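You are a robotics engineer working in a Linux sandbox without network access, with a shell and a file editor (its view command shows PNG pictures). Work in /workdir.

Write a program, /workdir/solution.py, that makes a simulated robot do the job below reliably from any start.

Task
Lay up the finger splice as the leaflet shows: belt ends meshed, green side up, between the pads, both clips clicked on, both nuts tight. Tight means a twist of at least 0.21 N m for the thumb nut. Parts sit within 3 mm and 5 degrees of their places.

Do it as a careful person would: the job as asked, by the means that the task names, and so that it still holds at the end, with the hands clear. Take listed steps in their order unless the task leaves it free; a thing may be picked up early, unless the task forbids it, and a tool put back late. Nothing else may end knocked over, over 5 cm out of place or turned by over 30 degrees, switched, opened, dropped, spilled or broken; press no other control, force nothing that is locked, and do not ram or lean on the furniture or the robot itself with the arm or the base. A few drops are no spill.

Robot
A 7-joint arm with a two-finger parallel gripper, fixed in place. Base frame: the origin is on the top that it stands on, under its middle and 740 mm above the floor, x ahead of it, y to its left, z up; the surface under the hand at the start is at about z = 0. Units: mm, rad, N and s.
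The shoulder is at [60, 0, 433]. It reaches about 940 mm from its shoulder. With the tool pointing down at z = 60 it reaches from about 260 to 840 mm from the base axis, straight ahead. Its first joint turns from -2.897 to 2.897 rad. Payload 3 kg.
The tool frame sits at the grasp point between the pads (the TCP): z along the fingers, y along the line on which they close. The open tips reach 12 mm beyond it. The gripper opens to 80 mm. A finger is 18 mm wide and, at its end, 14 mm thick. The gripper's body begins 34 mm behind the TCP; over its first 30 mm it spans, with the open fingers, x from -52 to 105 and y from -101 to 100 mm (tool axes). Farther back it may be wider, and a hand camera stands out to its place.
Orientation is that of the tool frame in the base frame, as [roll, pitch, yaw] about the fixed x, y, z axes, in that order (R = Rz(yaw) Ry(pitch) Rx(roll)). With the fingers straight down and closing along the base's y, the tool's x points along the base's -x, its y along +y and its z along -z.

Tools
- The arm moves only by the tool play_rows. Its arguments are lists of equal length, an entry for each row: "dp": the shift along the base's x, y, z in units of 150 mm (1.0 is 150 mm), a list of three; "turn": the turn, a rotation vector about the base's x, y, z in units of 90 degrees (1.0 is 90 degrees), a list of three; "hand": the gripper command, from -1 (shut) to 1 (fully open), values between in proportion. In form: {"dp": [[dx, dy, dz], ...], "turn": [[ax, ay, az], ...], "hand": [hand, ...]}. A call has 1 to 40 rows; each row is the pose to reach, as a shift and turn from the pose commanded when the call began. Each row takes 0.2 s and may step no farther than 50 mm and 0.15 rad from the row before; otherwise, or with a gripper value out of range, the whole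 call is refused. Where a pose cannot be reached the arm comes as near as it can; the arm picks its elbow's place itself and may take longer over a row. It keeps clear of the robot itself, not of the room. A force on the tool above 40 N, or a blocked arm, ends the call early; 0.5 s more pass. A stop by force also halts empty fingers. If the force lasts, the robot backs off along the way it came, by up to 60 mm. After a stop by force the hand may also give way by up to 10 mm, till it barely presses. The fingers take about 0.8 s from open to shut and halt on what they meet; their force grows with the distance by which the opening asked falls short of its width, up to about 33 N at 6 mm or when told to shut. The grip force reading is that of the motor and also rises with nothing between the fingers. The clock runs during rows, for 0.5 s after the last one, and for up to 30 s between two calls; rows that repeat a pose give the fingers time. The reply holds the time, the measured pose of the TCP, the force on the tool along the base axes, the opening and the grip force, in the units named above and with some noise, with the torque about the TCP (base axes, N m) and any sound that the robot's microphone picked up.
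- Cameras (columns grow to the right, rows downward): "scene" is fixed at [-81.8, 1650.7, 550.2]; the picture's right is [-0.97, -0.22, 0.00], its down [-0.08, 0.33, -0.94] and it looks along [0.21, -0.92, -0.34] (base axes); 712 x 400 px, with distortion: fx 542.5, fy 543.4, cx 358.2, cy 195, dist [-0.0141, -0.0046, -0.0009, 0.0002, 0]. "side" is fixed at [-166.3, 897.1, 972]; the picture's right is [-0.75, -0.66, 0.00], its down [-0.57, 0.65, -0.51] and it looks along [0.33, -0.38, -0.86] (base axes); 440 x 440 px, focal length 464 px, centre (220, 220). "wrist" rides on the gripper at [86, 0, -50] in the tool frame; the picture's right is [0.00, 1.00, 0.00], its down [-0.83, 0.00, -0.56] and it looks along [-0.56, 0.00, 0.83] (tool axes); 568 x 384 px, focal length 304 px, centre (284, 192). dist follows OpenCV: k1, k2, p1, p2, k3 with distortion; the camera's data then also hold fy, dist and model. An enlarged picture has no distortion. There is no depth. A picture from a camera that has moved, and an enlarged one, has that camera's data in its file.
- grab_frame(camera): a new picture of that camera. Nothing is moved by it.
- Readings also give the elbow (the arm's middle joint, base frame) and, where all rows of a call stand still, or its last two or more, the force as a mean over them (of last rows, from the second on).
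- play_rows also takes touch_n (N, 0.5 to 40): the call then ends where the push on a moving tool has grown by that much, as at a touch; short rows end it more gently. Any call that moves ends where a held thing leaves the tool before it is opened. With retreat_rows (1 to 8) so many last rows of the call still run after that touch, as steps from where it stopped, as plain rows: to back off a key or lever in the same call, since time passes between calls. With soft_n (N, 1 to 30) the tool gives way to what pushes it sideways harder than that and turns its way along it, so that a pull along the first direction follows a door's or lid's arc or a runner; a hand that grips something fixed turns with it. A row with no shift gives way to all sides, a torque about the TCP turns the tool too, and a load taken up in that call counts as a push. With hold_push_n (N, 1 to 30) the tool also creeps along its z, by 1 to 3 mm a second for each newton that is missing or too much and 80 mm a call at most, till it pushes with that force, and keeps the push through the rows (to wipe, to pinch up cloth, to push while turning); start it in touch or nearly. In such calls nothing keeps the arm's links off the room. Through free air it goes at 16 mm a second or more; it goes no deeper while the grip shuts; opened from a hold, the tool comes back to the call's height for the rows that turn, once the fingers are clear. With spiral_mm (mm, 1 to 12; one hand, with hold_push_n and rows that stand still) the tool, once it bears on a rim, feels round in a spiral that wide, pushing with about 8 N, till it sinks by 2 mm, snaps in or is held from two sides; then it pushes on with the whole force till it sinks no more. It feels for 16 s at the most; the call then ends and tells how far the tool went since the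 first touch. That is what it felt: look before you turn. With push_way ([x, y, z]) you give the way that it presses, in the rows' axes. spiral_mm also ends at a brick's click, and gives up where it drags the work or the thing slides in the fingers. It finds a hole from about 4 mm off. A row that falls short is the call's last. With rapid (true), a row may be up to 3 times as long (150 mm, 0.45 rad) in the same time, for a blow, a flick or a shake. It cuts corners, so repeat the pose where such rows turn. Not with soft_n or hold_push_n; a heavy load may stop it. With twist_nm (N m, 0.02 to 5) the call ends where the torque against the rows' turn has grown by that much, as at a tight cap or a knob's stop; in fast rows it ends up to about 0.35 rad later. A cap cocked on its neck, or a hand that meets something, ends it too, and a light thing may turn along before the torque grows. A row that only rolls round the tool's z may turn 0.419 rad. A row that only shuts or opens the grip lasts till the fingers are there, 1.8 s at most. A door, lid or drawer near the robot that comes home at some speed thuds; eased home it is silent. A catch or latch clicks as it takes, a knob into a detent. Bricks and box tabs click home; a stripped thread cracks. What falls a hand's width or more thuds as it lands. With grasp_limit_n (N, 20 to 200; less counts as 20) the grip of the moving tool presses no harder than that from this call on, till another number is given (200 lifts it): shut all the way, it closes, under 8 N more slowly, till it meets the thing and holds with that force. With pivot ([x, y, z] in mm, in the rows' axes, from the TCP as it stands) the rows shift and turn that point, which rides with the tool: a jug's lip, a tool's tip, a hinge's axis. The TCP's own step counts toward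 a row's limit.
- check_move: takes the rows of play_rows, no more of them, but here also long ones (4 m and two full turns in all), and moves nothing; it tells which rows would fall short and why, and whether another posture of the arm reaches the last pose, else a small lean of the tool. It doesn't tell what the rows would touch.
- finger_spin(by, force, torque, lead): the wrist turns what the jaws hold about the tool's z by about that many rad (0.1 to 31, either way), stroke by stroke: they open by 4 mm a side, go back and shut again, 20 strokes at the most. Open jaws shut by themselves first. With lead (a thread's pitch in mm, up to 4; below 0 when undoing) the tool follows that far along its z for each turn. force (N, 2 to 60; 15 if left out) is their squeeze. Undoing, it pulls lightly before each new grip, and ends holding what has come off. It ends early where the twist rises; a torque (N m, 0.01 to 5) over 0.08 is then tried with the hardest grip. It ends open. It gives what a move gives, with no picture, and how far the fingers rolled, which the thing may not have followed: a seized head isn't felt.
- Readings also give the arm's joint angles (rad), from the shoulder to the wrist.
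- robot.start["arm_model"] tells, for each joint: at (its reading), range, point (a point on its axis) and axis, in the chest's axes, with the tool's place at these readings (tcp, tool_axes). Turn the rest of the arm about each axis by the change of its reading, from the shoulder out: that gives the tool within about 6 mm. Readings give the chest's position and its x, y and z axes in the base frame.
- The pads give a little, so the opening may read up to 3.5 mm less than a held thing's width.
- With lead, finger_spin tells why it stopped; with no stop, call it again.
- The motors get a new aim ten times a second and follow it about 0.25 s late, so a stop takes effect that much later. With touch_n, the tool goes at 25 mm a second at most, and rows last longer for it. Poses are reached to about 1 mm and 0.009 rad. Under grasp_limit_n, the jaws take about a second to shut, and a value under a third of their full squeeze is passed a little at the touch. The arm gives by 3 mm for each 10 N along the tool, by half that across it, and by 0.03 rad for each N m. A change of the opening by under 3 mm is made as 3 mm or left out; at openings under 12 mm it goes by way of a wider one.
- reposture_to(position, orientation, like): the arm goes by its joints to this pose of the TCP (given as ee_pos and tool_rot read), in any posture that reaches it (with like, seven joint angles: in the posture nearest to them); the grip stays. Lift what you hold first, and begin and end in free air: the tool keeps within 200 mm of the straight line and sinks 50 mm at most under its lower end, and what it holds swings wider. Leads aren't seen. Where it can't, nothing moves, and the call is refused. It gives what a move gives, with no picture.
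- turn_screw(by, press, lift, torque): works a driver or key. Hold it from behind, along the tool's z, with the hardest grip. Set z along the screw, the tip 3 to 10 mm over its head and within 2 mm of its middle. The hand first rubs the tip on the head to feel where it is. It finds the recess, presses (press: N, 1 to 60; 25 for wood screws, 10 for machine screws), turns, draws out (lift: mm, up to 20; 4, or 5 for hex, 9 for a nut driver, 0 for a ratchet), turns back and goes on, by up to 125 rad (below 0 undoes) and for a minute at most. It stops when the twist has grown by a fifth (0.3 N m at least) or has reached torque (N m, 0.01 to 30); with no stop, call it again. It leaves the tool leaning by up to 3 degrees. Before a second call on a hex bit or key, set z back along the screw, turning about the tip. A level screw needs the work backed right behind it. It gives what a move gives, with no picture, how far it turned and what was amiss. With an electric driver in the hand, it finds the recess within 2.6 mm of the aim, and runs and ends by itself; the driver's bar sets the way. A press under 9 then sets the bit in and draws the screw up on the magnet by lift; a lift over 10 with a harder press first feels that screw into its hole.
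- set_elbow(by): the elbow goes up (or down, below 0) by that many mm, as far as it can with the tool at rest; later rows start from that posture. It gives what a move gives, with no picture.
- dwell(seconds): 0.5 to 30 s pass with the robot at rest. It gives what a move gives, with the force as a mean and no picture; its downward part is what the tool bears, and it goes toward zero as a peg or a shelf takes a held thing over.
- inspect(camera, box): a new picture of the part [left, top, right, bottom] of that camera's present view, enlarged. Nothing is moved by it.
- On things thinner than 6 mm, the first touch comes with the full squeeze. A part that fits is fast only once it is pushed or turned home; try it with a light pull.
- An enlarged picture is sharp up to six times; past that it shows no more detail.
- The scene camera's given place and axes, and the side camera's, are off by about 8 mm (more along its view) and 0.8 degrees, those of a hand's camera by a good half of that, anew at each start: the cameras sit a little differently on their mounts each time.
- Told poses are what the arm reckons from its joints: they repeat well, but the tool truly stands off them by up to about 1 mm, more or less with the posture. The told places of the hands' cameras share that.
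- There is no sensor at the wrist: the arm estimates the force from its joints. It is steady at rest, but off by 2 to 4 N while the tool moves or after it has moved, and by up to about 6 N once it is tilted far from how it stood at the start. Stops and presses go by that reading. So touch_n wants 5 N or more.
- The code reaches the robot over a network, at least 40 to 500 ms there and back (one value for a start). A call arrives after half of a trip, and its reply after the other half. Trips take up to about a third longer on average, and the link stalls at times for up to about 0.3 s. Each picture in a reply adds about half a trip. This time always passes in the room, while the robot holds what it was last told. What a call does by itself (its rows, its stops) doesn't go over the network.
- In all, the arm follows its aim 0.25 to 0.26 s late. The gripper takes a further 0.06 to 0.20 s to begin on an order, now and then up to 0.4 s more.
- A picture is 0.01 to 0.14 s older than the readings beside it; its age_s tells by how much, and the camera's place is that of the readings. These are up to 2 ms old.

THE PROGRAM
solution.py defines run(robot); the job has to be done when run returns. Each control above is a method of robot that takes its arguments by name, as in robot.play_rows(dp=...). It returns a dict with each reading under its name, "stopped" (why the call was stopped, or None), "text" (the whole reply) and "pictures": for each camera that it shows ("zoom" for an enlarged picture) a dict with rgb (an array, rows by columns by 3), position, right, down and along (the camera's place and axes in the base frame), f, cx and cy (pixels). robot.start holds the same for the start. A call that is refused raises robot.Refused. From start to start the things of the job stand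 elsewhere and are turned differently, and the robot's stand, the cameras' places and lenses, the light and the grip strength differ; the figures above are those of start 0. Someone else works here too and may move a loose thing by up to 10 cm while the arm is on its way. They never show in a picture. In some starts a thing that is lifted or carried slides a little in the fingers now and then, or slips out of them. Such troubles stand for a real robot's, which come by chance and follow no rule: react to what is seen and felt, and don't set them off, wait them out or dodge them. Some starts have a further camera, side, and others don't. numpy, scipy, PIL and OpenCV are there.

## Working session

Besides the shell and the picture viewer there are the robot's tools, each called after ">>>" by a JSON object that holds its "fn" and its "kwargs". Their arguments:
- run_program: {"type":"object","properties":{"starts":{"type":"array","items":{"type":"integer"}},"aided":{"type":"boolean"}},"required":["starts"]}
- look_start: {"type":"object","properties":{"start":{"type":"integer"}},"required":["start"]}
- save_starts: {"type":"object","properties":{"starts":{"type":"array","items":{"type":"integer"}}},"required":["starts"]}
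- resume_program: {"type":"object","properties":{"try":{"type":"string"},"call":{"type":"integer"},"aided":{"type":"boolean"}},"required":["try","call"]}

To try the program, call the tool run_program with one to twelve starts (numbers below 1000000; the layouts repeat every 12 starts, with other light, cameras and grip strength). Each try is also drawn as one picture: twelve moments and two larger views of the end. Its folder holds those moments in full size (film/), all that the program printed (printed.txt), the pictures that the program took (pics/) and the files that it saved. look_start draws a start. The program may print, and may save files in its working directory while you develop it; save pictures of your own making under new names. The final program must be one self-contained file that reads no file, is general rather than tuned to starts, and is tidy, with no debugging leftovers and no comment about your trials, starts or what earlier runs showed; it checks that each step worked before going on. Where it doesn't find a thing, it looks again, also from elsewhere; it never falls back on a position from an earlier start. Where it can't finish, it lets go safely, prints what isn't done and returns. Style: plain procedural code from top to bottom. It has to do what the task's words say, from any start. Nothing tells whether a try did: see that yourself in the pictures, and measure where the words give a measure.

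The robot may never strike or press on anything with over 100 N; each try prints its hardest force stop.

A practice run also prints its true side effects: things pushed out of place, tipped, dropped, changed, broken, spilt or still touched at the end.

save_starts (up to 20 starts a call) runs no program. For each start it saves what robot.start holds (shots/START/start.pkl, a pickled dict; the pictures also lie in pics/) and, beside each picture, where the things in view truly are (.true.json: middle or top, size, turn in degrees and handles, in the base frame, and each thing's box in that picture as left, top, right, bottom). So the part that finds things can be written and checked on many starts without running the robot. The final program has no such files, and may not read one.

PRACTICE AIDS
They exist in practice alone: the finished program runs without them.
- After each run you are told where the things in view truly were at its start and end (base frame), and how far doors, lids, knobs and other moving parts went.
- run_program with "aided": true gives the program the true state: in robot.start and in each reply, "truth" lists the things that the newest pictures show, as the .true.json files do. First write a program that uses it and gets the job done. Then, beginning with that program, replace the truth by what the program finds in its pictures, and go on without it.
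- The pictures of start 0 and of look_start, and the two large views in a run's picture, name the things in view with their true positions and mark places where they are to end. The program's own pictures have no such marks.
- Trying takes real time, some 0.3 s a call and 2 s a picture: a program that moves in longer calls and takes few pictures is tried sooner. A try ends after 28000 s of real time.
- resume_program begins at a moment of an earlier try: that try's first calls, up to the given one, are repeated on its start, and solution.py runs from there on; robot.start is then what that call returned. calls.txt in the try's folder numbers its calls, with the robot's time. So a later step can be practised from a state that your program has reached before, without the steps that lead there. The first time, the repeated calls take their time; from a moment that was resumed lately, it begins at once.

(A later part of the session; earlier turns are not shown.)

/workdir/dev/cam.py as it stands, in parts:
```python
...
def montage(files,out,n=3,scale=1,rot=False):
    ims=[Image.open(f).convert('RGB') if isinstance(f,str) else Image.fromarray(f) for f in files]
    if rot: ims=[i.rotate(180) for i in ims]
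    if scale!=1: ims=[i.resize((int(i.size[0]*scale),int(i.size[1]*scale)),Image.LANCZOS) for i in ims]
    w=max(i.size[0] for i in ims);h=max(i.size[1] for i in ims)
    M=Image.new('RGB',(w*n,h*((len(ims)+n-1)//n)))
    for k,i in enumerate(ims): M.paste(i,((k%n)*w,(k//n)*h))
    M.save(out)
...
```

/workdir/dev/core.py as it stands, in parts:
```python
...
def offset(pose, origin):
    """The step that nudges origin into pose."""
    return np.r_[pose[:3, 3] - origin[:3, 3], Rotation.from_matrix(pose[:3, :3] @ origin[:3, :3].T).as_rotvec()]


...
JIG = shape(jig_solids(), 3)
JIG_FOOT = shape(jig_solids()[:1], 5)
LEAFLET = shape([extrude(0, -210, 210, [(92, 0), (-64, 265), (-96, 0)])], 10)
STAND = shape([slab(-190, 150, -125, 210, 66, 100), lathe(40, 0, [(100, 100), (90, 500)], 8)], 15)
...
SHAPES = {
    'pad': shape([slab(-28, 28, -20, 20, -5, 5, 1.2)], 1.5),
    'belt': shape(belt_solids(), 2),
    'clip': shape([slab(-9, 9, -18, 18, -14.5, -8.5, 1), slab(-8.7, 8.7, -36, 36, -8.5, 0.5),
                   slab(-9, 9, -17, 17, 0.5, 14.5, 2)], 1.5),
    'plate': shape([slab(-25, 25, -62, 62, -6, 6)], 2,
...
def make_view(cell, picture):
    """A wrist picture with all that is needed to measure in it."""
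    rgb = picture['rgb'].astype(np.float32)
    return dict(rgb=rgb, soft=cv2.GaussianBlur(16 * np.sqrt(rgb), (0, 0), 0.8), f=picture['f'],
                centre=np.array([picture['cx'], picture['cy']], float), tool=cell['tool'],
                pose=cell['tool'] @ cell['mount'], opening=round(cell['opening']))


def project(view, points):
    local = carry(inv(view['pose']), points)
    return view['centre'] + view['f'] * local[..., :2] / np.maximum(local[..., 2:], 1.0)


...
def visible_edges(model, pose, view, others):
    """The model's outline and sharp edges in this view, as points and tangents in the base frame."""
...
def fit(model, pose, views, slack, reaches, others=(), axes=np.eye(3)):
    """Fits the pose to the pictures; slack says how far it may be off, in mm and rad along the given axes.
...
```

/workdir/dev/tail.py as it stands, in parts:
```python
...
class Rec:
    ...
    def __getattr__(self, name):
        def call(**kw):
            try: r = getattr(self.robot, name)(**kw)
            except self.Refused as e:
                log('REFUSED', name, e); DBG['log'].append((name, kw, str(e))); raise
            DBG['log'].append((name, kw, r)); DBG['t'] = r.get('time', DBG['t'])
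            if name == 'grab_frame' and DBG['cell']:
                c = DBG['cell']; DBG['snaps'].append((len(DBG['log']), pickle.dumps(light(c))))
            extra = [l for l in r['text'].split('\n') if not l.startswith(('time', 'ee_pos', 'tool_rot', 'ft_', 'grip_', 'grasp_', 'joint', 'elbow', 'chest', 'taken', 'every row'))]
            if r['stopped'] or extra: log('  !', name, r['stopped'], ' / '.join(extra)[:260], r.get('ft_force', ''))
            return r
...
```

View /workdir/runs/011_start0/film.png

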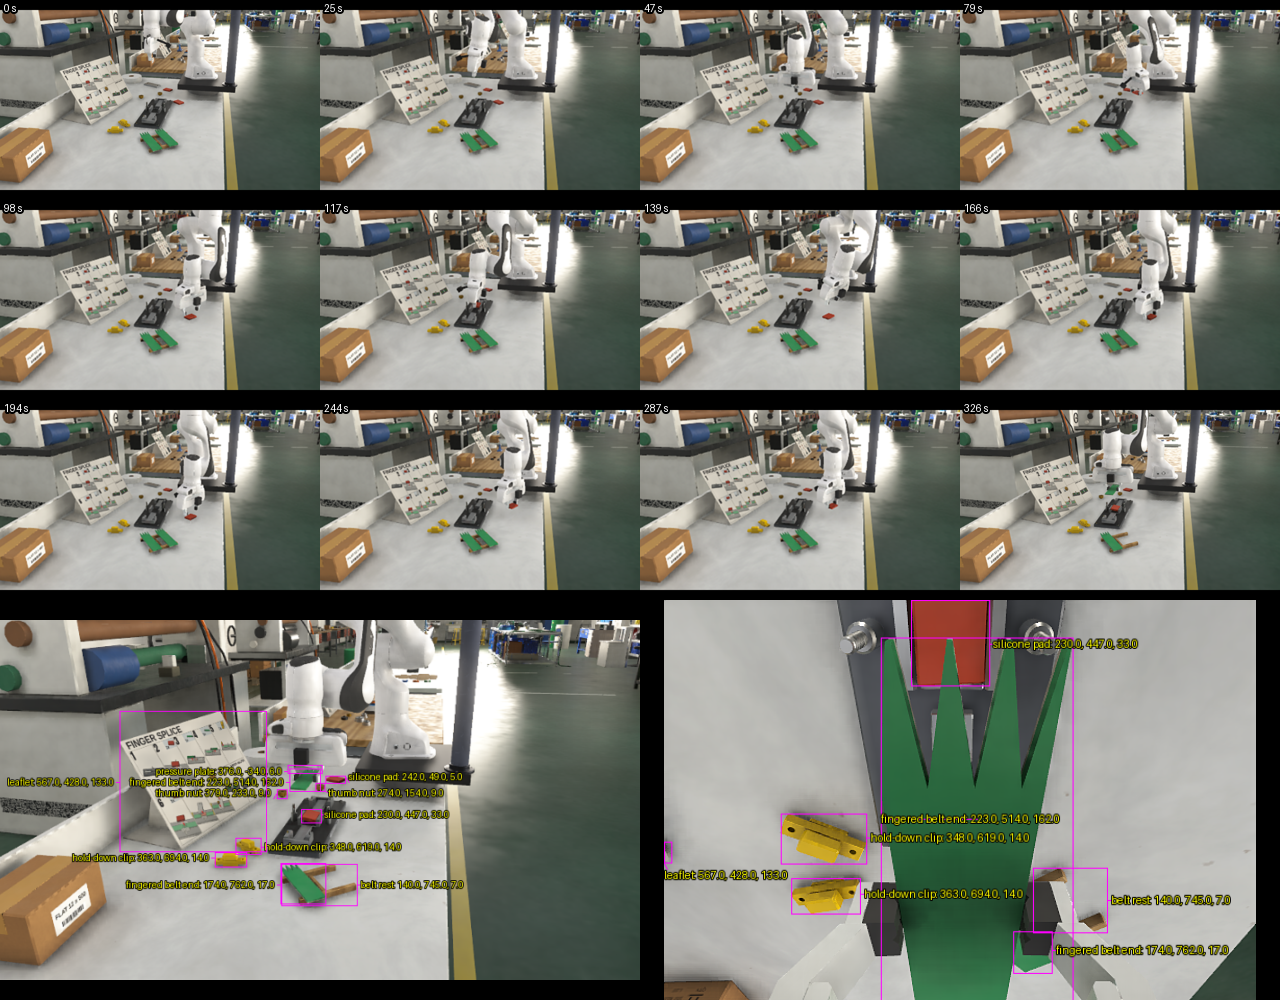

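```bash
cd /workdir; sed -i "s/'taken', 'every row'))/'taken', 'every row', 'mean force'))/; s/if r\['stopped'\] or extra: log('  !', name, r\['stopped'\], ' \/ '.join(extra)\[:260\], r.get('ft_force', ''))/if r['stopped'] or extra: log('  !', name, ' \/ '.join(extra).replace('the force on the tool changed by as much as was asked; the commanded pose now lies on the row', 'TOUCH').replace(\"'s line, as far along as the tool got\", '')[:300], r.get('ft_force', ''))/" dev/tail.py
cat > dev/dbg.py <<'E'
import sys,glob,pickle,time; sys.path.insert(0,'/workdir/dev')
import core
from core import *
import cam
np.set_printoptions(precision=2,suppress=True,linewidth=200)
U=core.U=np.r_[1,1,1,57.3,57.3,57.3]
core.log=lambda *a:None
def pp(p): return None if p is None else f"{np.round(p[:3,3],1)}{np.round(Rotation.from_matrix(p[:3,:3]).as_euler('xyz',degrees=True),1)}"
def load(run):
    st,log,snaps=pickle.load(open(glob.glob(f'/workdir/runs/{run}*/log.pkl')[0],'rb'))
    return st,log,dict(snaps)
def snap(L,n):
    st,log,snaps=L
    c=pickle.loads(snaps[n]);M=dict(SHAPES,STAND=STAND,LEAFLET=LEAFLET)
    for k in('tall','laid'): c[k]=[(M[m],p) for m,p in c[k]]
    return c,make_view(c,log[n-1][2]['pictures']['wrist'])
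def draw(v,things,k=1,box=None,others=()):
    im=cv2.resize(v['rgb'].astype(np.uint8),None,fx=k,fy=k,interpolation=cv2.INTER_CUBIC)
    for m,p in things:
        for u in project(v,visible_edges(m,p,v,others)[0])*k: im[int(u[1]):int(u[1])+1+(k>2),int(u[0]):int(u[0])+1+(k>2)]=(0,0,255) if m is not JIG else (255,0,255)
    if box: im=im[int(box[1]*k):int(box[3]*k),int(box[0]*k):int(box[2]*k)]
    return im
def show(ims,n=2,scale=1): cam.montage(ims,'/workdir/pics/m.png',n,scale)
E
python3 - <<'E'
import sys; sys.path.insert(0,'/workdir/dev')
from dbg import *
L=load('011_start0');ims=[]
ns=sorted(L[2]);print(ns[:12])
for n in ns[4:11]:
    c,v=snap(L,n);print(n,pp(c['mount']),pp(c['jig']))
    p,s1=fit(JIG_FOOT,c['jig'],[v],(10,10,10,.02,.02,.02),(10,6,4),c['tall']);p2,s2=fit(JIG,p,[v],(10,10,10,.02,.02,.02),(3,2,2),c['tall']);print('   ',offset(p,c['jig'])*U,s1,offset(p2,c['jig'])*U,s2)
    if len(ims)<4: ims.append(draw(v,[(JIG_FOOT,c['jig']),(JIG,p2)],1.5))
show(ims)
E
```

```text
[3, 5, 7, 9, 12, 14, 16, 18, 21, 23, 25, 30]
12 [ 88.3  -0.6 -49.3][-34.2  -0.   89.9] [223.4 448.2 -14.9][-0.1 -0.3 90.3]
    [ 7.14 -4.49 -2.1  -0.26 -0.07  0.13] 0.9932885906040269 [ 6.73 -4.07  1.26  0.25 -1.07  0.19] 0.7602552415679125
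14 [ 95.   -0.7 -61. ][-33.8   0.6  89.6] [224.6 441.7  -0.1][-0.1 -0.  90.5]
    [ 4.97  4.98 -0.91 -0.08 -0.69  0.09] 0.6616161616161617 [ 5.64  5.44 -0.35 -0.38 -0.47  0.16] 0.44080416976917347
16 [ 95.   -0.7 -61. ][-33.8   0.6  89.6] [224.6 441.7  -0.1][-0.1 -0.  90.5]
    [ 2.23 11.81 -0.81  0.58  0.04  0.23] 0.34532374100719426 [ 2.34 12.42 -0.06  1.31  0.56  0.11] 0.2881188118811881
18 [ 95.   -0.7 -61. ][-33.8   0.6  89.6] [224.6 441.7  -0.1][-0.1 -0.  90.5]
    [-0.88 -3.84  1.33 -0.19 -0.16 -0.08] 0.16 [-0.65 -3.47 -0.14  0.09 -0.37 -0.02] 0.11991434689507495
21 [ 95.   -0.7 -61. ][-33.8   0.6  89.6] [224.6 441.7  -0.1][-0.1 -0.  90.5]
    [-3.06 -0.14  0.15  0.93  0.11  0.05] 0.8020833333333334 [-3.21 -0.78  1.85  0.84 -0.16 -0.01] 0.5007739938080495
23 [ 93.1   3.9 -60.9][-33.9   0.3  89.7] [222.8 443.5  -0.1][-0.2 -0.1 90.5]
    [ 1.39  1.36 -2.32  0.05 -0.02  0.26] 0.7054794520547946 [ 0.69  1.03 -0.9   0.06  0.88  0.29] 0.4541577825159915
25 [ 93.1   3.9 -60.9][-33.9   0.3  89.7] [222.8 443.5  -0.1][-0.2 -0.1 90.5]
    [ 1.05 -0.18 -1.97 -0.17 -0.01  0.27] 0.9047619047619048 [ 0.97  0.08 -1.92 -0.22 -0.27  0.26] 0.6753445635528331
```

View /workdir/pics/m.png

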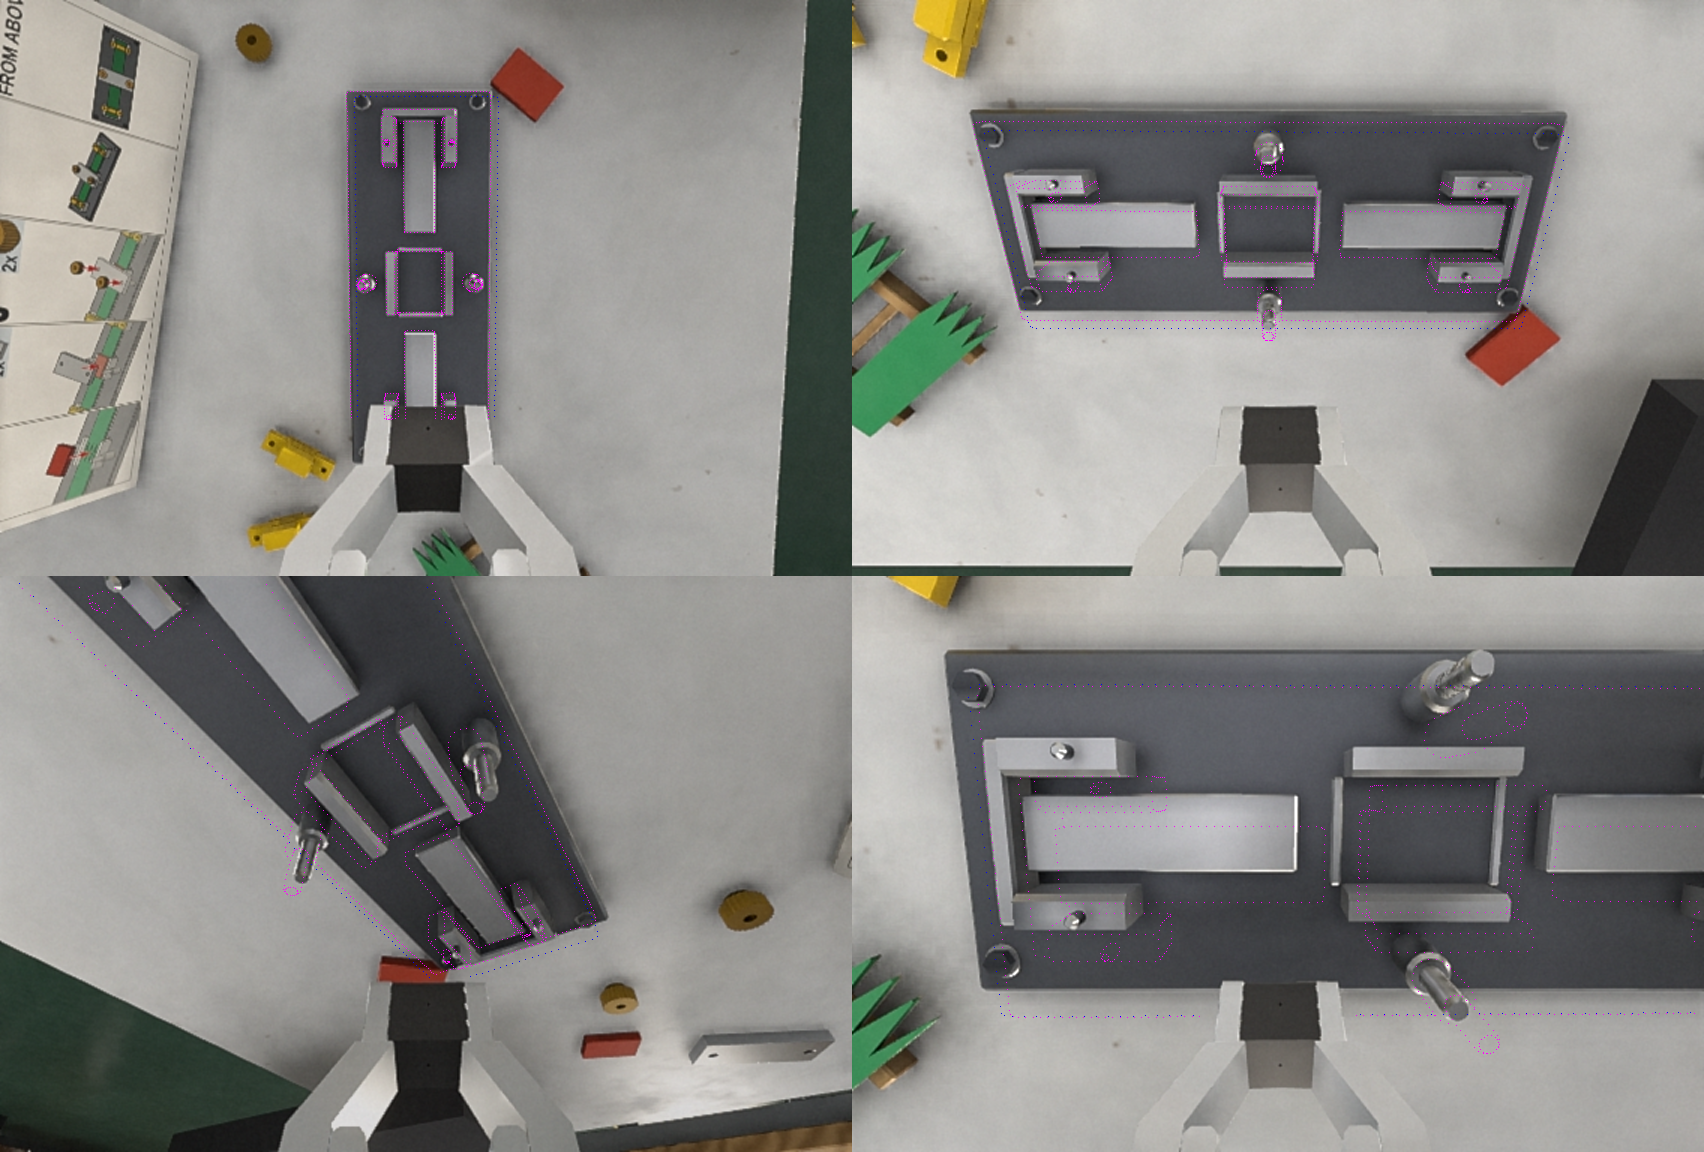

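```bash
cd /workdir; ls; wc -l src/*.py dev/*; cat src/a_geometry.py
```

```text
dev
pics
runs
shots
solution.py
src
start0
   171 src/a_geometry.py
   294 src/b_vision.py
   158 src/c_arm.py
    84 src/d_survey.py
   154 src/e_plan.py
   293 src/f_job.py
    51 dev/ba0.py
    64 dev/ba1.py
    58 dev/ba2.py
    57 dev/base.py
    33 dev/cam.py
  1164 dev/core.py
    23 dev/dbg.py
    71 dev/geo.py
    10 dev/mk.sh
    27 dev/t_cal.py
    16 dev/t_leaf.py
    36 dev/t_survey.py
    60 dev/tail.py
    29 dev/tail_cal.py
     8 dev/truth.py
  2861 total
"""Lay up a finger splice in its jig: pad, two belt ends, two clips, pad, plate and two nuts.

Lengths are in mm and poses are 4 x 4 matrices. Every thing is modelled as a few convex solids,
which serve both to find it in the wrist camera's pictures and to keep the hand clear of it.
What is known about the work cell is kept in one dict, `cell`.
"""
import functools
import itertools

import cv2
import numpy as np
from numpy.linalg import inv, norm
from scipy.optimize import least_squares
from scipy.spatial import ConvexHull
from scipy.spatial.transform import Rotation


# ---------------------------------------------------------------- poses

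def turn(x=0.0, y=0.0, z=0.0):
    """Rotation by so many degrees about the fixed x, y and z axes, in that order."""
    return Rotation.from_euler('xyz', [x, y, z], degrees=True).as_matrix()


def frame(place=(0, 0, 0), axes=np.eye(3)):
    pose = np.eye(4)
    pose[:3, :3], pose[:3, 3] = axes, place
    return pose


def carry(pose, points):
    return np.asarray(points, float) @ pose[:3, :3].T + pose[:3, 3]


def nudge(pose, step):
    """The pose shifted by step[:3] and turned about its own origin by the rotation vector step[3:]."""
    return frame(pose[:3, 3] + step[:3], Rotation.from_rotvec(step[3:]).as_matrix() @ pose[:3, :3])


def offset(pose, origin):
    """The step that nudges origin into pose."""
    return np.r_[pose[:3, 3] - origin[:3, 3], Rotation.from_matrix(pose[:3, :3] @ origin[:3, :3].T).as_rotvec()]


def raised(pose, height):
    return frame((0, 0, height)) @ pose


def bearing(vector):
    return np.degrees(np.arctan2(vector[1], vector[0]))


def wrap(degrees):
    return (degrees + 180) % 360 - 180


# ---------------------------------------------------------------- solids

def slab(x0, x1, y0, y1, z0, z1, chamfer=0.0):
    corners = np.array(list(itertools.product((x0, x1), (y0, y1), (z0, z1))), float)
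    if not chamfer:
        return corners
    inward = np.sign(corners.mean(0) - corners) * chamfer
    return np.concatenate([corners + inward * keep for keep in 1 - np.eye(3)])


def lathe(x, y, profile, sides=16):
    angles = np.arange(sides) * 2 * np.pi / sides
    return np.array([(x + r * np.cos(a), y + r * np.sin(a), z) for r, z in profile for a in angles])


def extrude(axis, low, high, section):
    return np.array([np.insert(np.array(point, float), axis, end) for end in (low, high) for point in section])


def mirrored(solids, axis):
    return solids + [solid * np.where(np.arange(3) == axis, -1, 1) for solid in solids]


def face_planes(solid):
    planes = []
    for plane in ConvexHull(solid).equations:
        if not any(np.abs(plane - other).max() < 1e-4 for other in planes):
            planes.append(plane)
    return np.array(planes)


def distance(faces, points):
    """A lower bound of each point's distance from the solids with these faces; negative inside."""
    return np.min([(points @ planes[:, :3].T + planes[:, 3]).max(1) for planes in faces], axis=0)


def shape(solids, step, holes=()):
    """A model: its solids, their faces, and points along the edges with the two faces that meet there.

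    A hole is (x, y, z, radius, facing) and adds a circle on a level face.
    """
    faces = [face_planes(solid) for solid in solids]
    rows = []
    for solid, planes in zip(solids, faces):
        on = np.abs(solid @ planes[:, :3].T + planes[:, 3]) < 1e-4
        for i, j in zip(*np.nonzero(np.triu(on.T.astype(int) @ on, 1) >= 2)):
            first, last = solid[on[:, i] & on[:, j]][[0, -1]]
            length = norm(last - first)
            count = max(1, int(length / step))
            rows += [(first + (last - first) * (k + 0.5) / count, (last - first) / length, planes[i, :3], planes[j, :3])
                     for k in range(count)]
    rows = np.array(rows)
    point, _, one, other = rows.transpose(1, 0, 2)
    covered = np.minimum(distance(faces, point + 0.05 * (one - other)), distance(faces, point + 0.05 * (other - one)))
    rows = rows[(covered > 0) | (distance(faces, point + 0.05 * (one + other)) < 0)]
    for x, y, z, radius, facing in holes:
        rim = [(np.cos(a), np.sin(a)) for a in np.arange(20) * np.pi / 10]
        rows = np.r_[rows, [((x + radius * c, y + radius * s, z), (-s, c, 0), (0, 0, facing), (0, 0, 0)) for c, s in rim]]
    corners = np.concatenate(solids)
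    return dict(solids=solids, faces=faces, corners=corners, points=rows[:, 0], tangents=rows[:, 1],
                normals=rows[:, 2:], middle=(corners.min(0) + corners.max(0)) / 2,
                radius=norm(corners.max(0) - corners.min(0)) / 2)


# ---------------------------------------------------------------- the things of the job

def jig_solids():
    """The jig about the middle of its foot, with x along the belt."""
    wall = [(20.5, 16), (29.5, 16), (29.5, 37), (22.5, 37), (20.5, 34)]
    guide = [(20.5, 16), (32.5, 16), (32.5, 37), (22.5, 37), (20.5, 34)]
    end = mirrored([extrude(0, 106, 145, guide), lathe(122, 28, [(2.5, 37), (2.5, 43.2), (1.3, 45)], 8)], 1)
    end += [slab(145.5, 153, -32.5, 32.5, 16, 33, 1.2), slab(46, 145, -14, 14, 16, 26, 0.8),
            slab(28.5, 31.5, -20, 20, 16, 19)]
    side = [extrude(0, -28, 28, wall), lathe(0, 48, [(8, 16), (8, 39.5), (6.5, 41)]),
            lathe(0, 48, [(4, 41), (4, 64.9), (3, 66.4)])]
    return [slab(-175, 175, -66, 66, 0, 16, 2)] + mirrored(end, 0) + mirrored(side, 1)


def belt_solids():
    """A belt end with its three and a half fingers towards +x."""
    pitch = 40 / 3.5
    fingers = [[(47, y - pitch / 2), (47, y + pitch / 2), (79, y + 0.45), (79, y - 0.45)]
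               for y in 20 - pitch * np.array([0.5, 1.5, 2.5])]
    fingers.append([(47, -20), (47, pitch / 2 - 20), (79, -19.55), (79, -20)])
    return [slab(-79, 47, -20, 20, -2.5, 2.5)] + [extrude(2, -2.5, 2.5, outline) for outline in fingers]


@functools.lru_cache(None)
def hand_shape(opening):
    """The hand in the tool frame, with its fingers so far apart."""
    tip = slab(-9, 9, 0, 14, -3, 12)
    shank = np.r_[extrude(0, -9, 9, [(6, -3), (15, -3)]), extrude(0, -11, 11, [(14, -35), (33, -35)])]
    fingers = mirrored([solid + (0, opening / 2, 0) for solid in (tip, shank)], 1)
    body = extrude(1, -101, 101, [(-20, -34), (20, -34), (32, -75), (32, -100), (-32, -100), (-32, -75)])
    camera = extrude(1, -23, 23, [(96, -43), (106, -63), (89, -79), (30, -95), (30, -80), (76, -56)])
    wrist = [lathe(0, 0, [(46, -100), (46, -200)], 8), slab(-30, 30, -88, 0, -140, -105),
             lathe(0, 0, [(60, -165), (130, -190), (130, -270)], 8)]
    return shape(fingers + [body, camera, slab(-52, -30, -16, 16, -85, -47)] + wrist, 7)


JIG = shape(jig_solids(), 3)
JIG_FOOT = shape(jig_solids()[:1], 5)
LEAFLET = shape([extrude(0, -210, 210, [(92, 0), (-64, 265), (-96, 0)])], 10)
STAND = shape([slab(-190, 150, -125, 210, 66, 100), lathe(40, 0, [(100, 100), (90, 500)], 8)], 15)
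REST = shape([slab(-58, -46, -65, 65, 0, 14), slab(34, 46, -65, 65, 0, 14), slab(-46, 34, -15, 15, 0, 8)], 5)
SHAPES = {
    'pad': shape([slab(-28, 28, -20, 20, -5, 5, 1.2)], 1.5),
    'belt': shape(belt_solids(), 2),
    'clip': shape([slab(-9, 9, -18, 18, -14.5, -8.5, 1), slab(-8.7, 8.7, -36, 36, -8.5, 0.5),
                   slab(-9, 9, -17, 17, 0.5, 14.5, 2)], 1.5),
    'plate': shape([slab(-25, 25, -62, 62, -6, 6)], 2,
                   [(0, y, 6 * up, 5.1, up) for y in (-48, 48) for up in (-1, 1)]),
    'nut': shape([lathe(0, 0, [(15, -4), (15, 9)], 24), lathe(0, 0, [(10, -9), (10, -4)], 24)], 2,
                 [(0, 0, 9 * up, 4.35, up) for up in (-1, 1)]),
}
```

```bash
cd /workdir; cat src/b_vision.py
```

```text
# ---------------------------------------------------------------- pictures

def make_view(cell, picture):
    """A wrist picture with all that is needed to measure in it."""
    rgb = picture['rgb'].astype(np.float32)
    return dict(rgb=rgb, soft=cv2.GaussianBlur(16 * np.sqrt(rgb), (0, 0), 0.8), f=picture['f'],
                centre=np.array([picture['cx'], picture['cy']], float), tool=cell['tool'],
                pose=cell['tool'] @ cell['mount'], opening=round(cell['opening']))


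def project(view, points):
    local = carry(inv(view['pose']), points)
    return view['centre'] + view['f'] * local[..., :2] / np.maximum(local[..., 2:], 1.0)


def on_level(view, pixel, height):
    """Where the ray through a pixel meets the level of that height."""
    ray = view['pose'][:3, :3] @ np.r_[(pixel - view['centre']) / view['f'], 1]
    return view['pose'][:3, 3] + ray * (height - view['pose'][2, 3]) / min(ray[2], -1e-3)


def in_picture(view, pixels, border=3):
    return ((pixels > border) & (pixels < np.array(view['rgb'].shape[1::-1]) - border)).all(-1)


def sample(image, pixels):
    pixels = (pixels - 0.5).astype(np.float32)
    return cv2.remap(image, pixels[..., 0], pixels[..., 1], cv2.INTER_LINEAR, borderMode=cv2.BORDER_REPLICATE)


def silhouette(view, solids, pose):
    mask = np.zeros(view['rgb'].shape[:2], np.uint8)
    for solid in solids:
        pixels = np.clip(project(view, carry(pose, solid)) - 0.5, -20000, 20000)
        cv2.fillConvexPoly(mask, cv2.convexHull(np.int32(pixels * 16)), 1, shift=4)
    return mask


def hidden(faces, points, eye, grow):
    """Which points these solids, grown by so much, hide from the eye."""
    result = np.zeros(len(points), bool)
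    for planes in faces:
        rate = (eye - points) @ planes[:, :3].T
        share = (grow - points @ planes[:, :3].T - planes[:, 3]) / np.where(np.abs(rate) < 1e-9, 1e-9, rate)
        result |= np.where(rate < 0, share, 0).max(1).clip(0) < np.where(rate >= 0, share, 1).min(1)
    return result


# ---------------------------------------------------------------- fitting a model to the edges in pictures

def visible_edges(model, pose, view, others):
    """The model's outline and sharp edges in this view, as points and tangents in the base frame."""
    eye = view['pose'][:3, 3]
    local_eye = carry(inv(pose), eye)
    facing = np.einsum('nkj,nj->nk', model['normals'], local_eye - model['points']) > 0
    sharp = (model['normals'][:, 0] * model['normals'][:, 1]).sum(1) < 0.6
    points = carry(pose, model['points'])
    keep = np.nonzero(((facing[:, 0] != facing[:, 1]) | (facing[:, 0] & sharp)) & in_picture(view, project(view, points)))[0]
    keep = keep[~hidden(model['faces'], model['points'][keep], local_eye, -0.05)]
    blockers = [(hand_shape(view['opening'])['faces'][:4], view['tool'], 2.5)]
    for faces, place, grow in blockers + [(other['faces'], place, -0.3) for other, place in others]:
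        keep = keep[~hidden(faces, carry(inv(place), points[keep]), carry(inv(place), eye), grow)]
    return points[keep], model['tangents'][keep] @ pose[:3, :3].T


def match_edges(view, points, tangents, reach):
    """Looks across each edge point, so many pixels far, for the edge in the picture.

    Gives the directions across, how far off the edge was found, and its strength.
    """
    pixels = project(view, points)
    along = project(view, points + tangents) - pixels
    along /= np.maximum(norm(along, axis=1, keepdims=True), 1e-9)
    across = along[:, ::-1] * (-1, 1)
    steps = np.arange(-reach - 1, reach + 1.01, 0.5)
    line = pixels[:, None] + across[:, None] * steps[:, None]
    profile = sum(sample(view['soft'], line + along[:, None] * side) for side in (-1.5, 0, 1.5)) / 3
    slope = norm(profile[:, 2:] - profile[:, :-2], axis=2)
    before, here, after = slope[:, :-2], slope[:, 1:-1], slope[:, 2:]
    merit = np.where((here >= before) & (here > after), np.sqrt(here) * np.exp(-1.4 * (steps[2:-2] / reach) ** 2), 0)
    best = np.arange(len(points)), merit.argmax(1)
    fine = 0.25 * (before - after)[best] / np.minimum((before - 2 * here + after)[best], -1e-6)
    found = merit[best] > 0
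    return across, np.where(found, steps[2:-2][best[1]] + fine, 0), np.where(found, here[best], 0)


def fit(model, pose, views, slack, reaches, others=(), axes=np.eye(3)):
    """Fits the pose to the pictures; slack says how far it may be off, in mm and rad along the given axes.

    Gives the pose and the share of the visible edge points that the pictures bear out.
    """
    scaled = np.kron(np.eye(2), axes) / np.array(slack, float)
    guess, weight, support = pose, scaled @ scaled.T, 0.0
    for reach in reaches:
        rows = []
        for view in views:
            points, tangents = visible_edges(model, pose, view, others)
            if len(points):
                across, miss, strength = match_edges(view, points, tangents, reach)
                local = carry(inv(view['pose']), points)
                pull = np.c_[across, -(across * local[:, :2]).sum(1) / local[:, 2]] * view['f'] / local[:, 2:]
                pull = pull @ view['pose'][:3, :3].T
                rows.append(np.c_[pull, np.cross(points - pose[:3, 3], pull), miss, strength])
        if sum(map(len, rows)) < 12:
            return pose, 0.0
        rows = np.concatenate(rows)
        effect, miss, strength = rows[:, :6], rows[:, 6], rows[:, 7]
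        step = np.zeros(6)
        for _ in range(5):
            trust = np.clip((strength - 1.5) / 10, 0, 1) / (1 + ((miss - effect @ step) / (0.3 * reach)) ** 2) / reach
            step = np.linalg.solve(effect.T @ (effect * trust[:, None]) + weight,
                                   effect.T @ (miss * trust) - weight @ offset(pose, guess))
        pose = nudge(pose, step)
        support = np.mean((np.abs(miss - effect @ step) < 0.9) & (strength > 3))
    return pose, support


# ---------------------------------------------------------------- finding the jig and the leaflet

def bench_colour(views):
    pixels = np.concatenate([view['rgb'][:280].reshape(-1, 3) for view in views])
    return np.median(pixels[pixels.sum(1) > np.percentile(pixels.sum(1), 85)], axis=0)


def find_jig(views):
    """The dark foot with its two bright beds, matched in each view as if seen from straight above."""
    x, y = np.meshgrid(np.arange(-300, 1000, 4.0), np.arange(-900, 900, 4.0))
    grid = np.stack([x, y, np.full_like(x, 18)], -1)
    patch = np.stack(np.meshgrid(np.arange(-200, 201, 4.0), np.arange(-200, 201, 4.0)), -1)
    best, best_support = None, 0.45
    for view in views:
        pixels = project(view, grid)
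        plan = np.where(in_picture(view, pixels), sample(view['soft'].mean(2), pixels), np.float32(170))
        guesses = []
        for yaw in range(0, 180, 4):
            u, v = np.abs(patch @ turn(z=yaw)[:2, :2]).transpose(2, 0, 1)
            foot, beds = (u < 175) & (v < 66), (u > 46) & (u < 145) & (v < 14)
            dark, bright = foot & ~beds, (u < 190) & (v < 85) & ~foot | beds
            merit = cv2.matchTemplate(plan, np.float32(bright / bright.sum() - dark / dark.sum()), cv2.TM_CCORR)
            row, column = np.unravel_index(merit.argmax(), merit.shape)
            guesses.append((merit.max(), x[row, column] + 200, y[row, column] + 200, yaw))
        _, x0, y0, yaw = max(guesses)
        pose = frame((x0, y0, 0), turn(z=bearing((x0, y0)) + wrap(2 * (yaw - bearing((x0, y0)))) / 2))
        slack = (20, 20, 10, 0.01, 0.01, 0.1)
        pose, _ = fit(JIG_FOOT, pose, [view], slack, (6, 4, 3))
        pose, support = fit(JIG, pose, [view], slack, (2, 2))
        support *= in_picture(view, project(view, carry(pose, JIG_FOOT['points']))).mean()
        if support > best_support:
            best, best_support = pose, support
    return best


def find_leaflet(cell, views):
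    """The cream, printed panel that stands beside the jig and faces it."""
    u, v = np.meshgrid(np.linspace(-200, 200, 15), np.linspace(0.03, 0.97, 11))
    face = np.stack([u, 92 - 156 * v, 265 * v], -1).reshape(-1, 3)
    poses = [cell['jig'] @ frame(axes=turn(z=side)) @ frame((along, -apart, 0), turn(z=skew))
             for side in (0, 180) for along in range(-300, 301, 20) for apart in range(200, 421, 15) for skew in (-12, -6, 0, 6, 12)]
    points = np.array([carry(pose, face) for pose in poses])
    merit = 0
    for view in views:
        colour = cv2.blur(view['rgb'], (5, 5)) / cell['white'] + 0.01
        warmth = np.log(colour[..., 0] / colour[..., 2])
        printed = cv2.blur(np.float32(cv2.morphologyEx(view['soft'].mean(2), cv2.MORPH_BLACKHAT, np.ones((5, 5))) > 12), (15, 15))
        panel = 0.5 * ((warmth > 0.02) & (warmth < 0.2)) + 0.7 * (printed > 0.03) - 0.45
        pixels = project(view, points)
        merit = merit + (sample(np.float32(panel), pixels) * in_picture(view, pixels)).sum(1)
    if merit.max() < 15:
        return None
    return fit(LEAFLET, poses[merit.argmax()], views, (20, 20, 3, 0.003, 0.003, 0.1), (10, 6, 4, 3))[0]


# ---------------------------------------------------------------- finding the loose parts

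HUES = {'pad': (-12, 22), 'belt': (125, 160), 'clip': (42, 62), 'nut': (35, 45)}

# The ways a part may lie: its turn about x and y, the height of its middle, and the yaws that look different.
LIES = {
    'pad': [(0, 0, 5, 180), (90, 0, 20, 180)],
    'belt': [(0, 0, 16.5, 360), (0, 0, 2.5, 360)],
    'clip': [(0, 0, 14.5, 180), (0, 90, 9, 360), (0, 180, 14.5, 180)],
    'nut': [(0, 0, 9, 1), (0, 180, 9, 1), (0, 90, 15, 360)],
}


def colour_mask(cell, view, kind):
    hue, saturation, value = cv2.split(cv2.cvtColor(np.float32(view['rgb'] / cell['white']), cv2.COLOR_RGB2HSV))
    low, high = HUES[kind]
    return ((hue - low) % 360 < high - low) & (saturation > (0.3 if kind == 'belt' else 0.42)) & (value > 0.38)


def open_pixels(cell, view):
    """Where a loose part could show: not behind the fingers, the stand or the leaflet, nor on a part in its place."""
    covered = silhouette(view, hand_shape(view['opening'])['solids'][:4], view['tool'])
    for model, pose in cell['tall'] + cell['laid']:
        if carry(inv(view['pose']), carry(pose, model['solids'][0]))[:, 2].min() > -200:
            covered |= silhouette(view, model['solids'], pose)
    return cv2.dilate(covered, np.ones((5, 5))) == 0


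def likeness(cell, view, kind, pose, free):
    """How well the picture's colours agree with the part's silhouette, and how much of the part is in sight."""
    model = SHAPES[kind]
    pixels = project(view, carry(pose, model['points']))
    in_sight = (in_picture(view, pixels) & (sample(np.float32(free), pixels[None])[0] > 0.5)).mean()
    outline = (silhouette(view, model['solids'], pose) > 0) & free
    around = (cv2.dilate(np.uint8(outline), np.ones((13, 13))) > 0) & free & ~outline
    colour = view['rgb'] / cell['white']
    floor = (colour.max(2) < 0.42) & (silhouette(view, JIG['solids'], cell['jig']) == 0)
    if outline.sum() < 20 or (floor & around).sum() > 0.2 * around.sum():
        return 0.0, in_sight
    if kind == 'plate':
        face = np.median(colour[outline], axis=0)
        return (np.abs(colour[outline] - face).max(1) < 0.1).mean() * (face[2] > max(0.5, face[0] - 0.01)), in_sight
    coloured = colour_mask(cell, view, kind)
    return (outline & coloured).sum() / (outline.sum() + (around & coloured).sum()), in_sight


def blob_guesses(view, kind, evidence, pixel):
    """For each way to lie, the poses whose silhouettes best explain the colour around this pixel."""
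    model = SHAPES[kind]
    size = model['radius'] * view['f'] / carry(inv(view['pose']), on_level(view, pixel, 10))[2]
    zoom = 32 / size
    grid = np.stack(np.meshgrid(np.arange(144) - 71.5, np.arange(144) - 71.5), -1) / zoom + pixel
    patch = sample(evidence, grid) * in_picture(view, grid, 0)
    small = dict(view, rgb=np.zeros((96, 96)), f=view['f'] * zoom, centre=(view['centre'] - pixel) * zoom + 48)
    guesses = []
    for roll, pitch, height, span in LIES[kind]:
        trials = []
        for yaw in range(0, span, 10):
            axes = turn(roll, pitch, yaw)
            outline = silhouette(small, model['solids'], frame(on_level(view, pixel, height), axes))
            merit = cv2.matchTemplate(patch, np.float32(outline), cv2.TM_CCORR)
            shift = (np.array(np.unravel_index(merit.argmax(), merit.shape)[::-1]) - 24) / zoom
            trials.append((merit.max(), yaw, frame(on_level(view, pixel + shift, height), axes)))
        first = max(trials)
        guesses += [first] + sorted(trial for trial in trials if abs(wrap(trial[1] - first[1])) > 135)[-1:]
    best = max(guess[0] for guess in guesses)
    return [pose for merit, _, pose in guesses if merit > 0.8 * best]


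def plate_guesses(view, free):
    """Poses of the plate from pairs of dark holes that lie as far apart as its own."""
    grey = view['soft'].mean(2)
    width = int(24 * view['f'] / view['pose'][2, 3]) | 1
    pits = (grey < 0.85 * cv2.morphologyEx(grey, cv2.MORPH_CLOSE, np.ones((width, width)))) & free
    _, _, stats, centres = cv2.connectedComponentsWithStats(np.uint8(pits))
    holes = []
    for area, pixel in zip(stats[1:, cv2.CC_STAT_AREA], centres[1:] + 0.5):
        point = on_level(view, pixel, 12)
        if 20 < area * (norm(point - view['pose'][:3, 3]) / view['f']) ** 2 < 220:
            holes.append(point)
    return [frame((a + b) / 2 - (0, 0, 6), turn(z=bearing(a - b) + 90))
            for a, b in itertools.combinations(holes, 2) if abs(norm(a - b) - 96) < 8]


def spot_parts(cell, view, kind):
    """The loose parts of one kind in a view, as (quality, pose), the best first."""
    free = open_pixels(cell, view)
    if kind == 'plate':
        guesses = plate_guesses(view, free)
    else:
        colour = colour_mask(cell, view, kind) & free
        _, _, stats, centres = cv2.connectedComponentsWithStats(cv2.morphologyEx(np.uint8(colour), cv2.MORPH_CLOSE, np.ones((3, 3))))
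        guesses = []
        for area, pixel in zip(stats[1:, cv2.CC_STAT_AREA], centres[1:] + 0.5):
            point = on_level(view, pixel, 10)
            share = area * (norm(point - view['pose'][:3, 3]) / view['f'] / SHAPES[kind]['radius']) ** 2
            if 0.25 < share < 6 and norm(point[:2]) < 1050:
                guesses += blob_guesses(view, kind, np.float32(2.0 * colour - free), pixel)
    found = []
    for pose in guesses:
        pixels = view['f'] / norm(pose[:3, 3] - view['pose'][:3, 3])
        reaches = [max(2, round(pixels * reach)) for reach in (5, 3, 2, 1)]
        pose, support = fit(SHAPES[kind], pose, [view], (20, 20, 1, 0.004, 0.004, 0.3), reaches, fixtures(cell))
        agreement, in_sight = likeness(cell, view, kind, pose, free)
        if agreement > 0.6 and in_sight > 0.4 and (kind != 'plate' or support > 0.55):
            found.append((agreement + 0.5 * support + 0.2 * in_sight + 0.04 * (pose[2, 2] > 0.9), pose))
    return distinct(kind, found)


def distinct(kind, found):
    """Of sightings (quality, pose) at one place only the best, and the best of all first."""
    result = []
    for quality, pose in sorted(found, key=lambda sighting: -sighting[0]):
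        level = [carry(inv(other), [np.r_[pose[:2, 3], other[2, 3]]]) for _, other in result]
        if all(distance(SHAPES[kind]['faces'], point)[0] > 8 for point in level):
            result.append((quality, pose))
    return result


def fixtures(cell):
    """All that stays where it is, as (model, pose)."""
    return [(JIG, cell['jig'])] + cell['tall'] + cell['laid']
```

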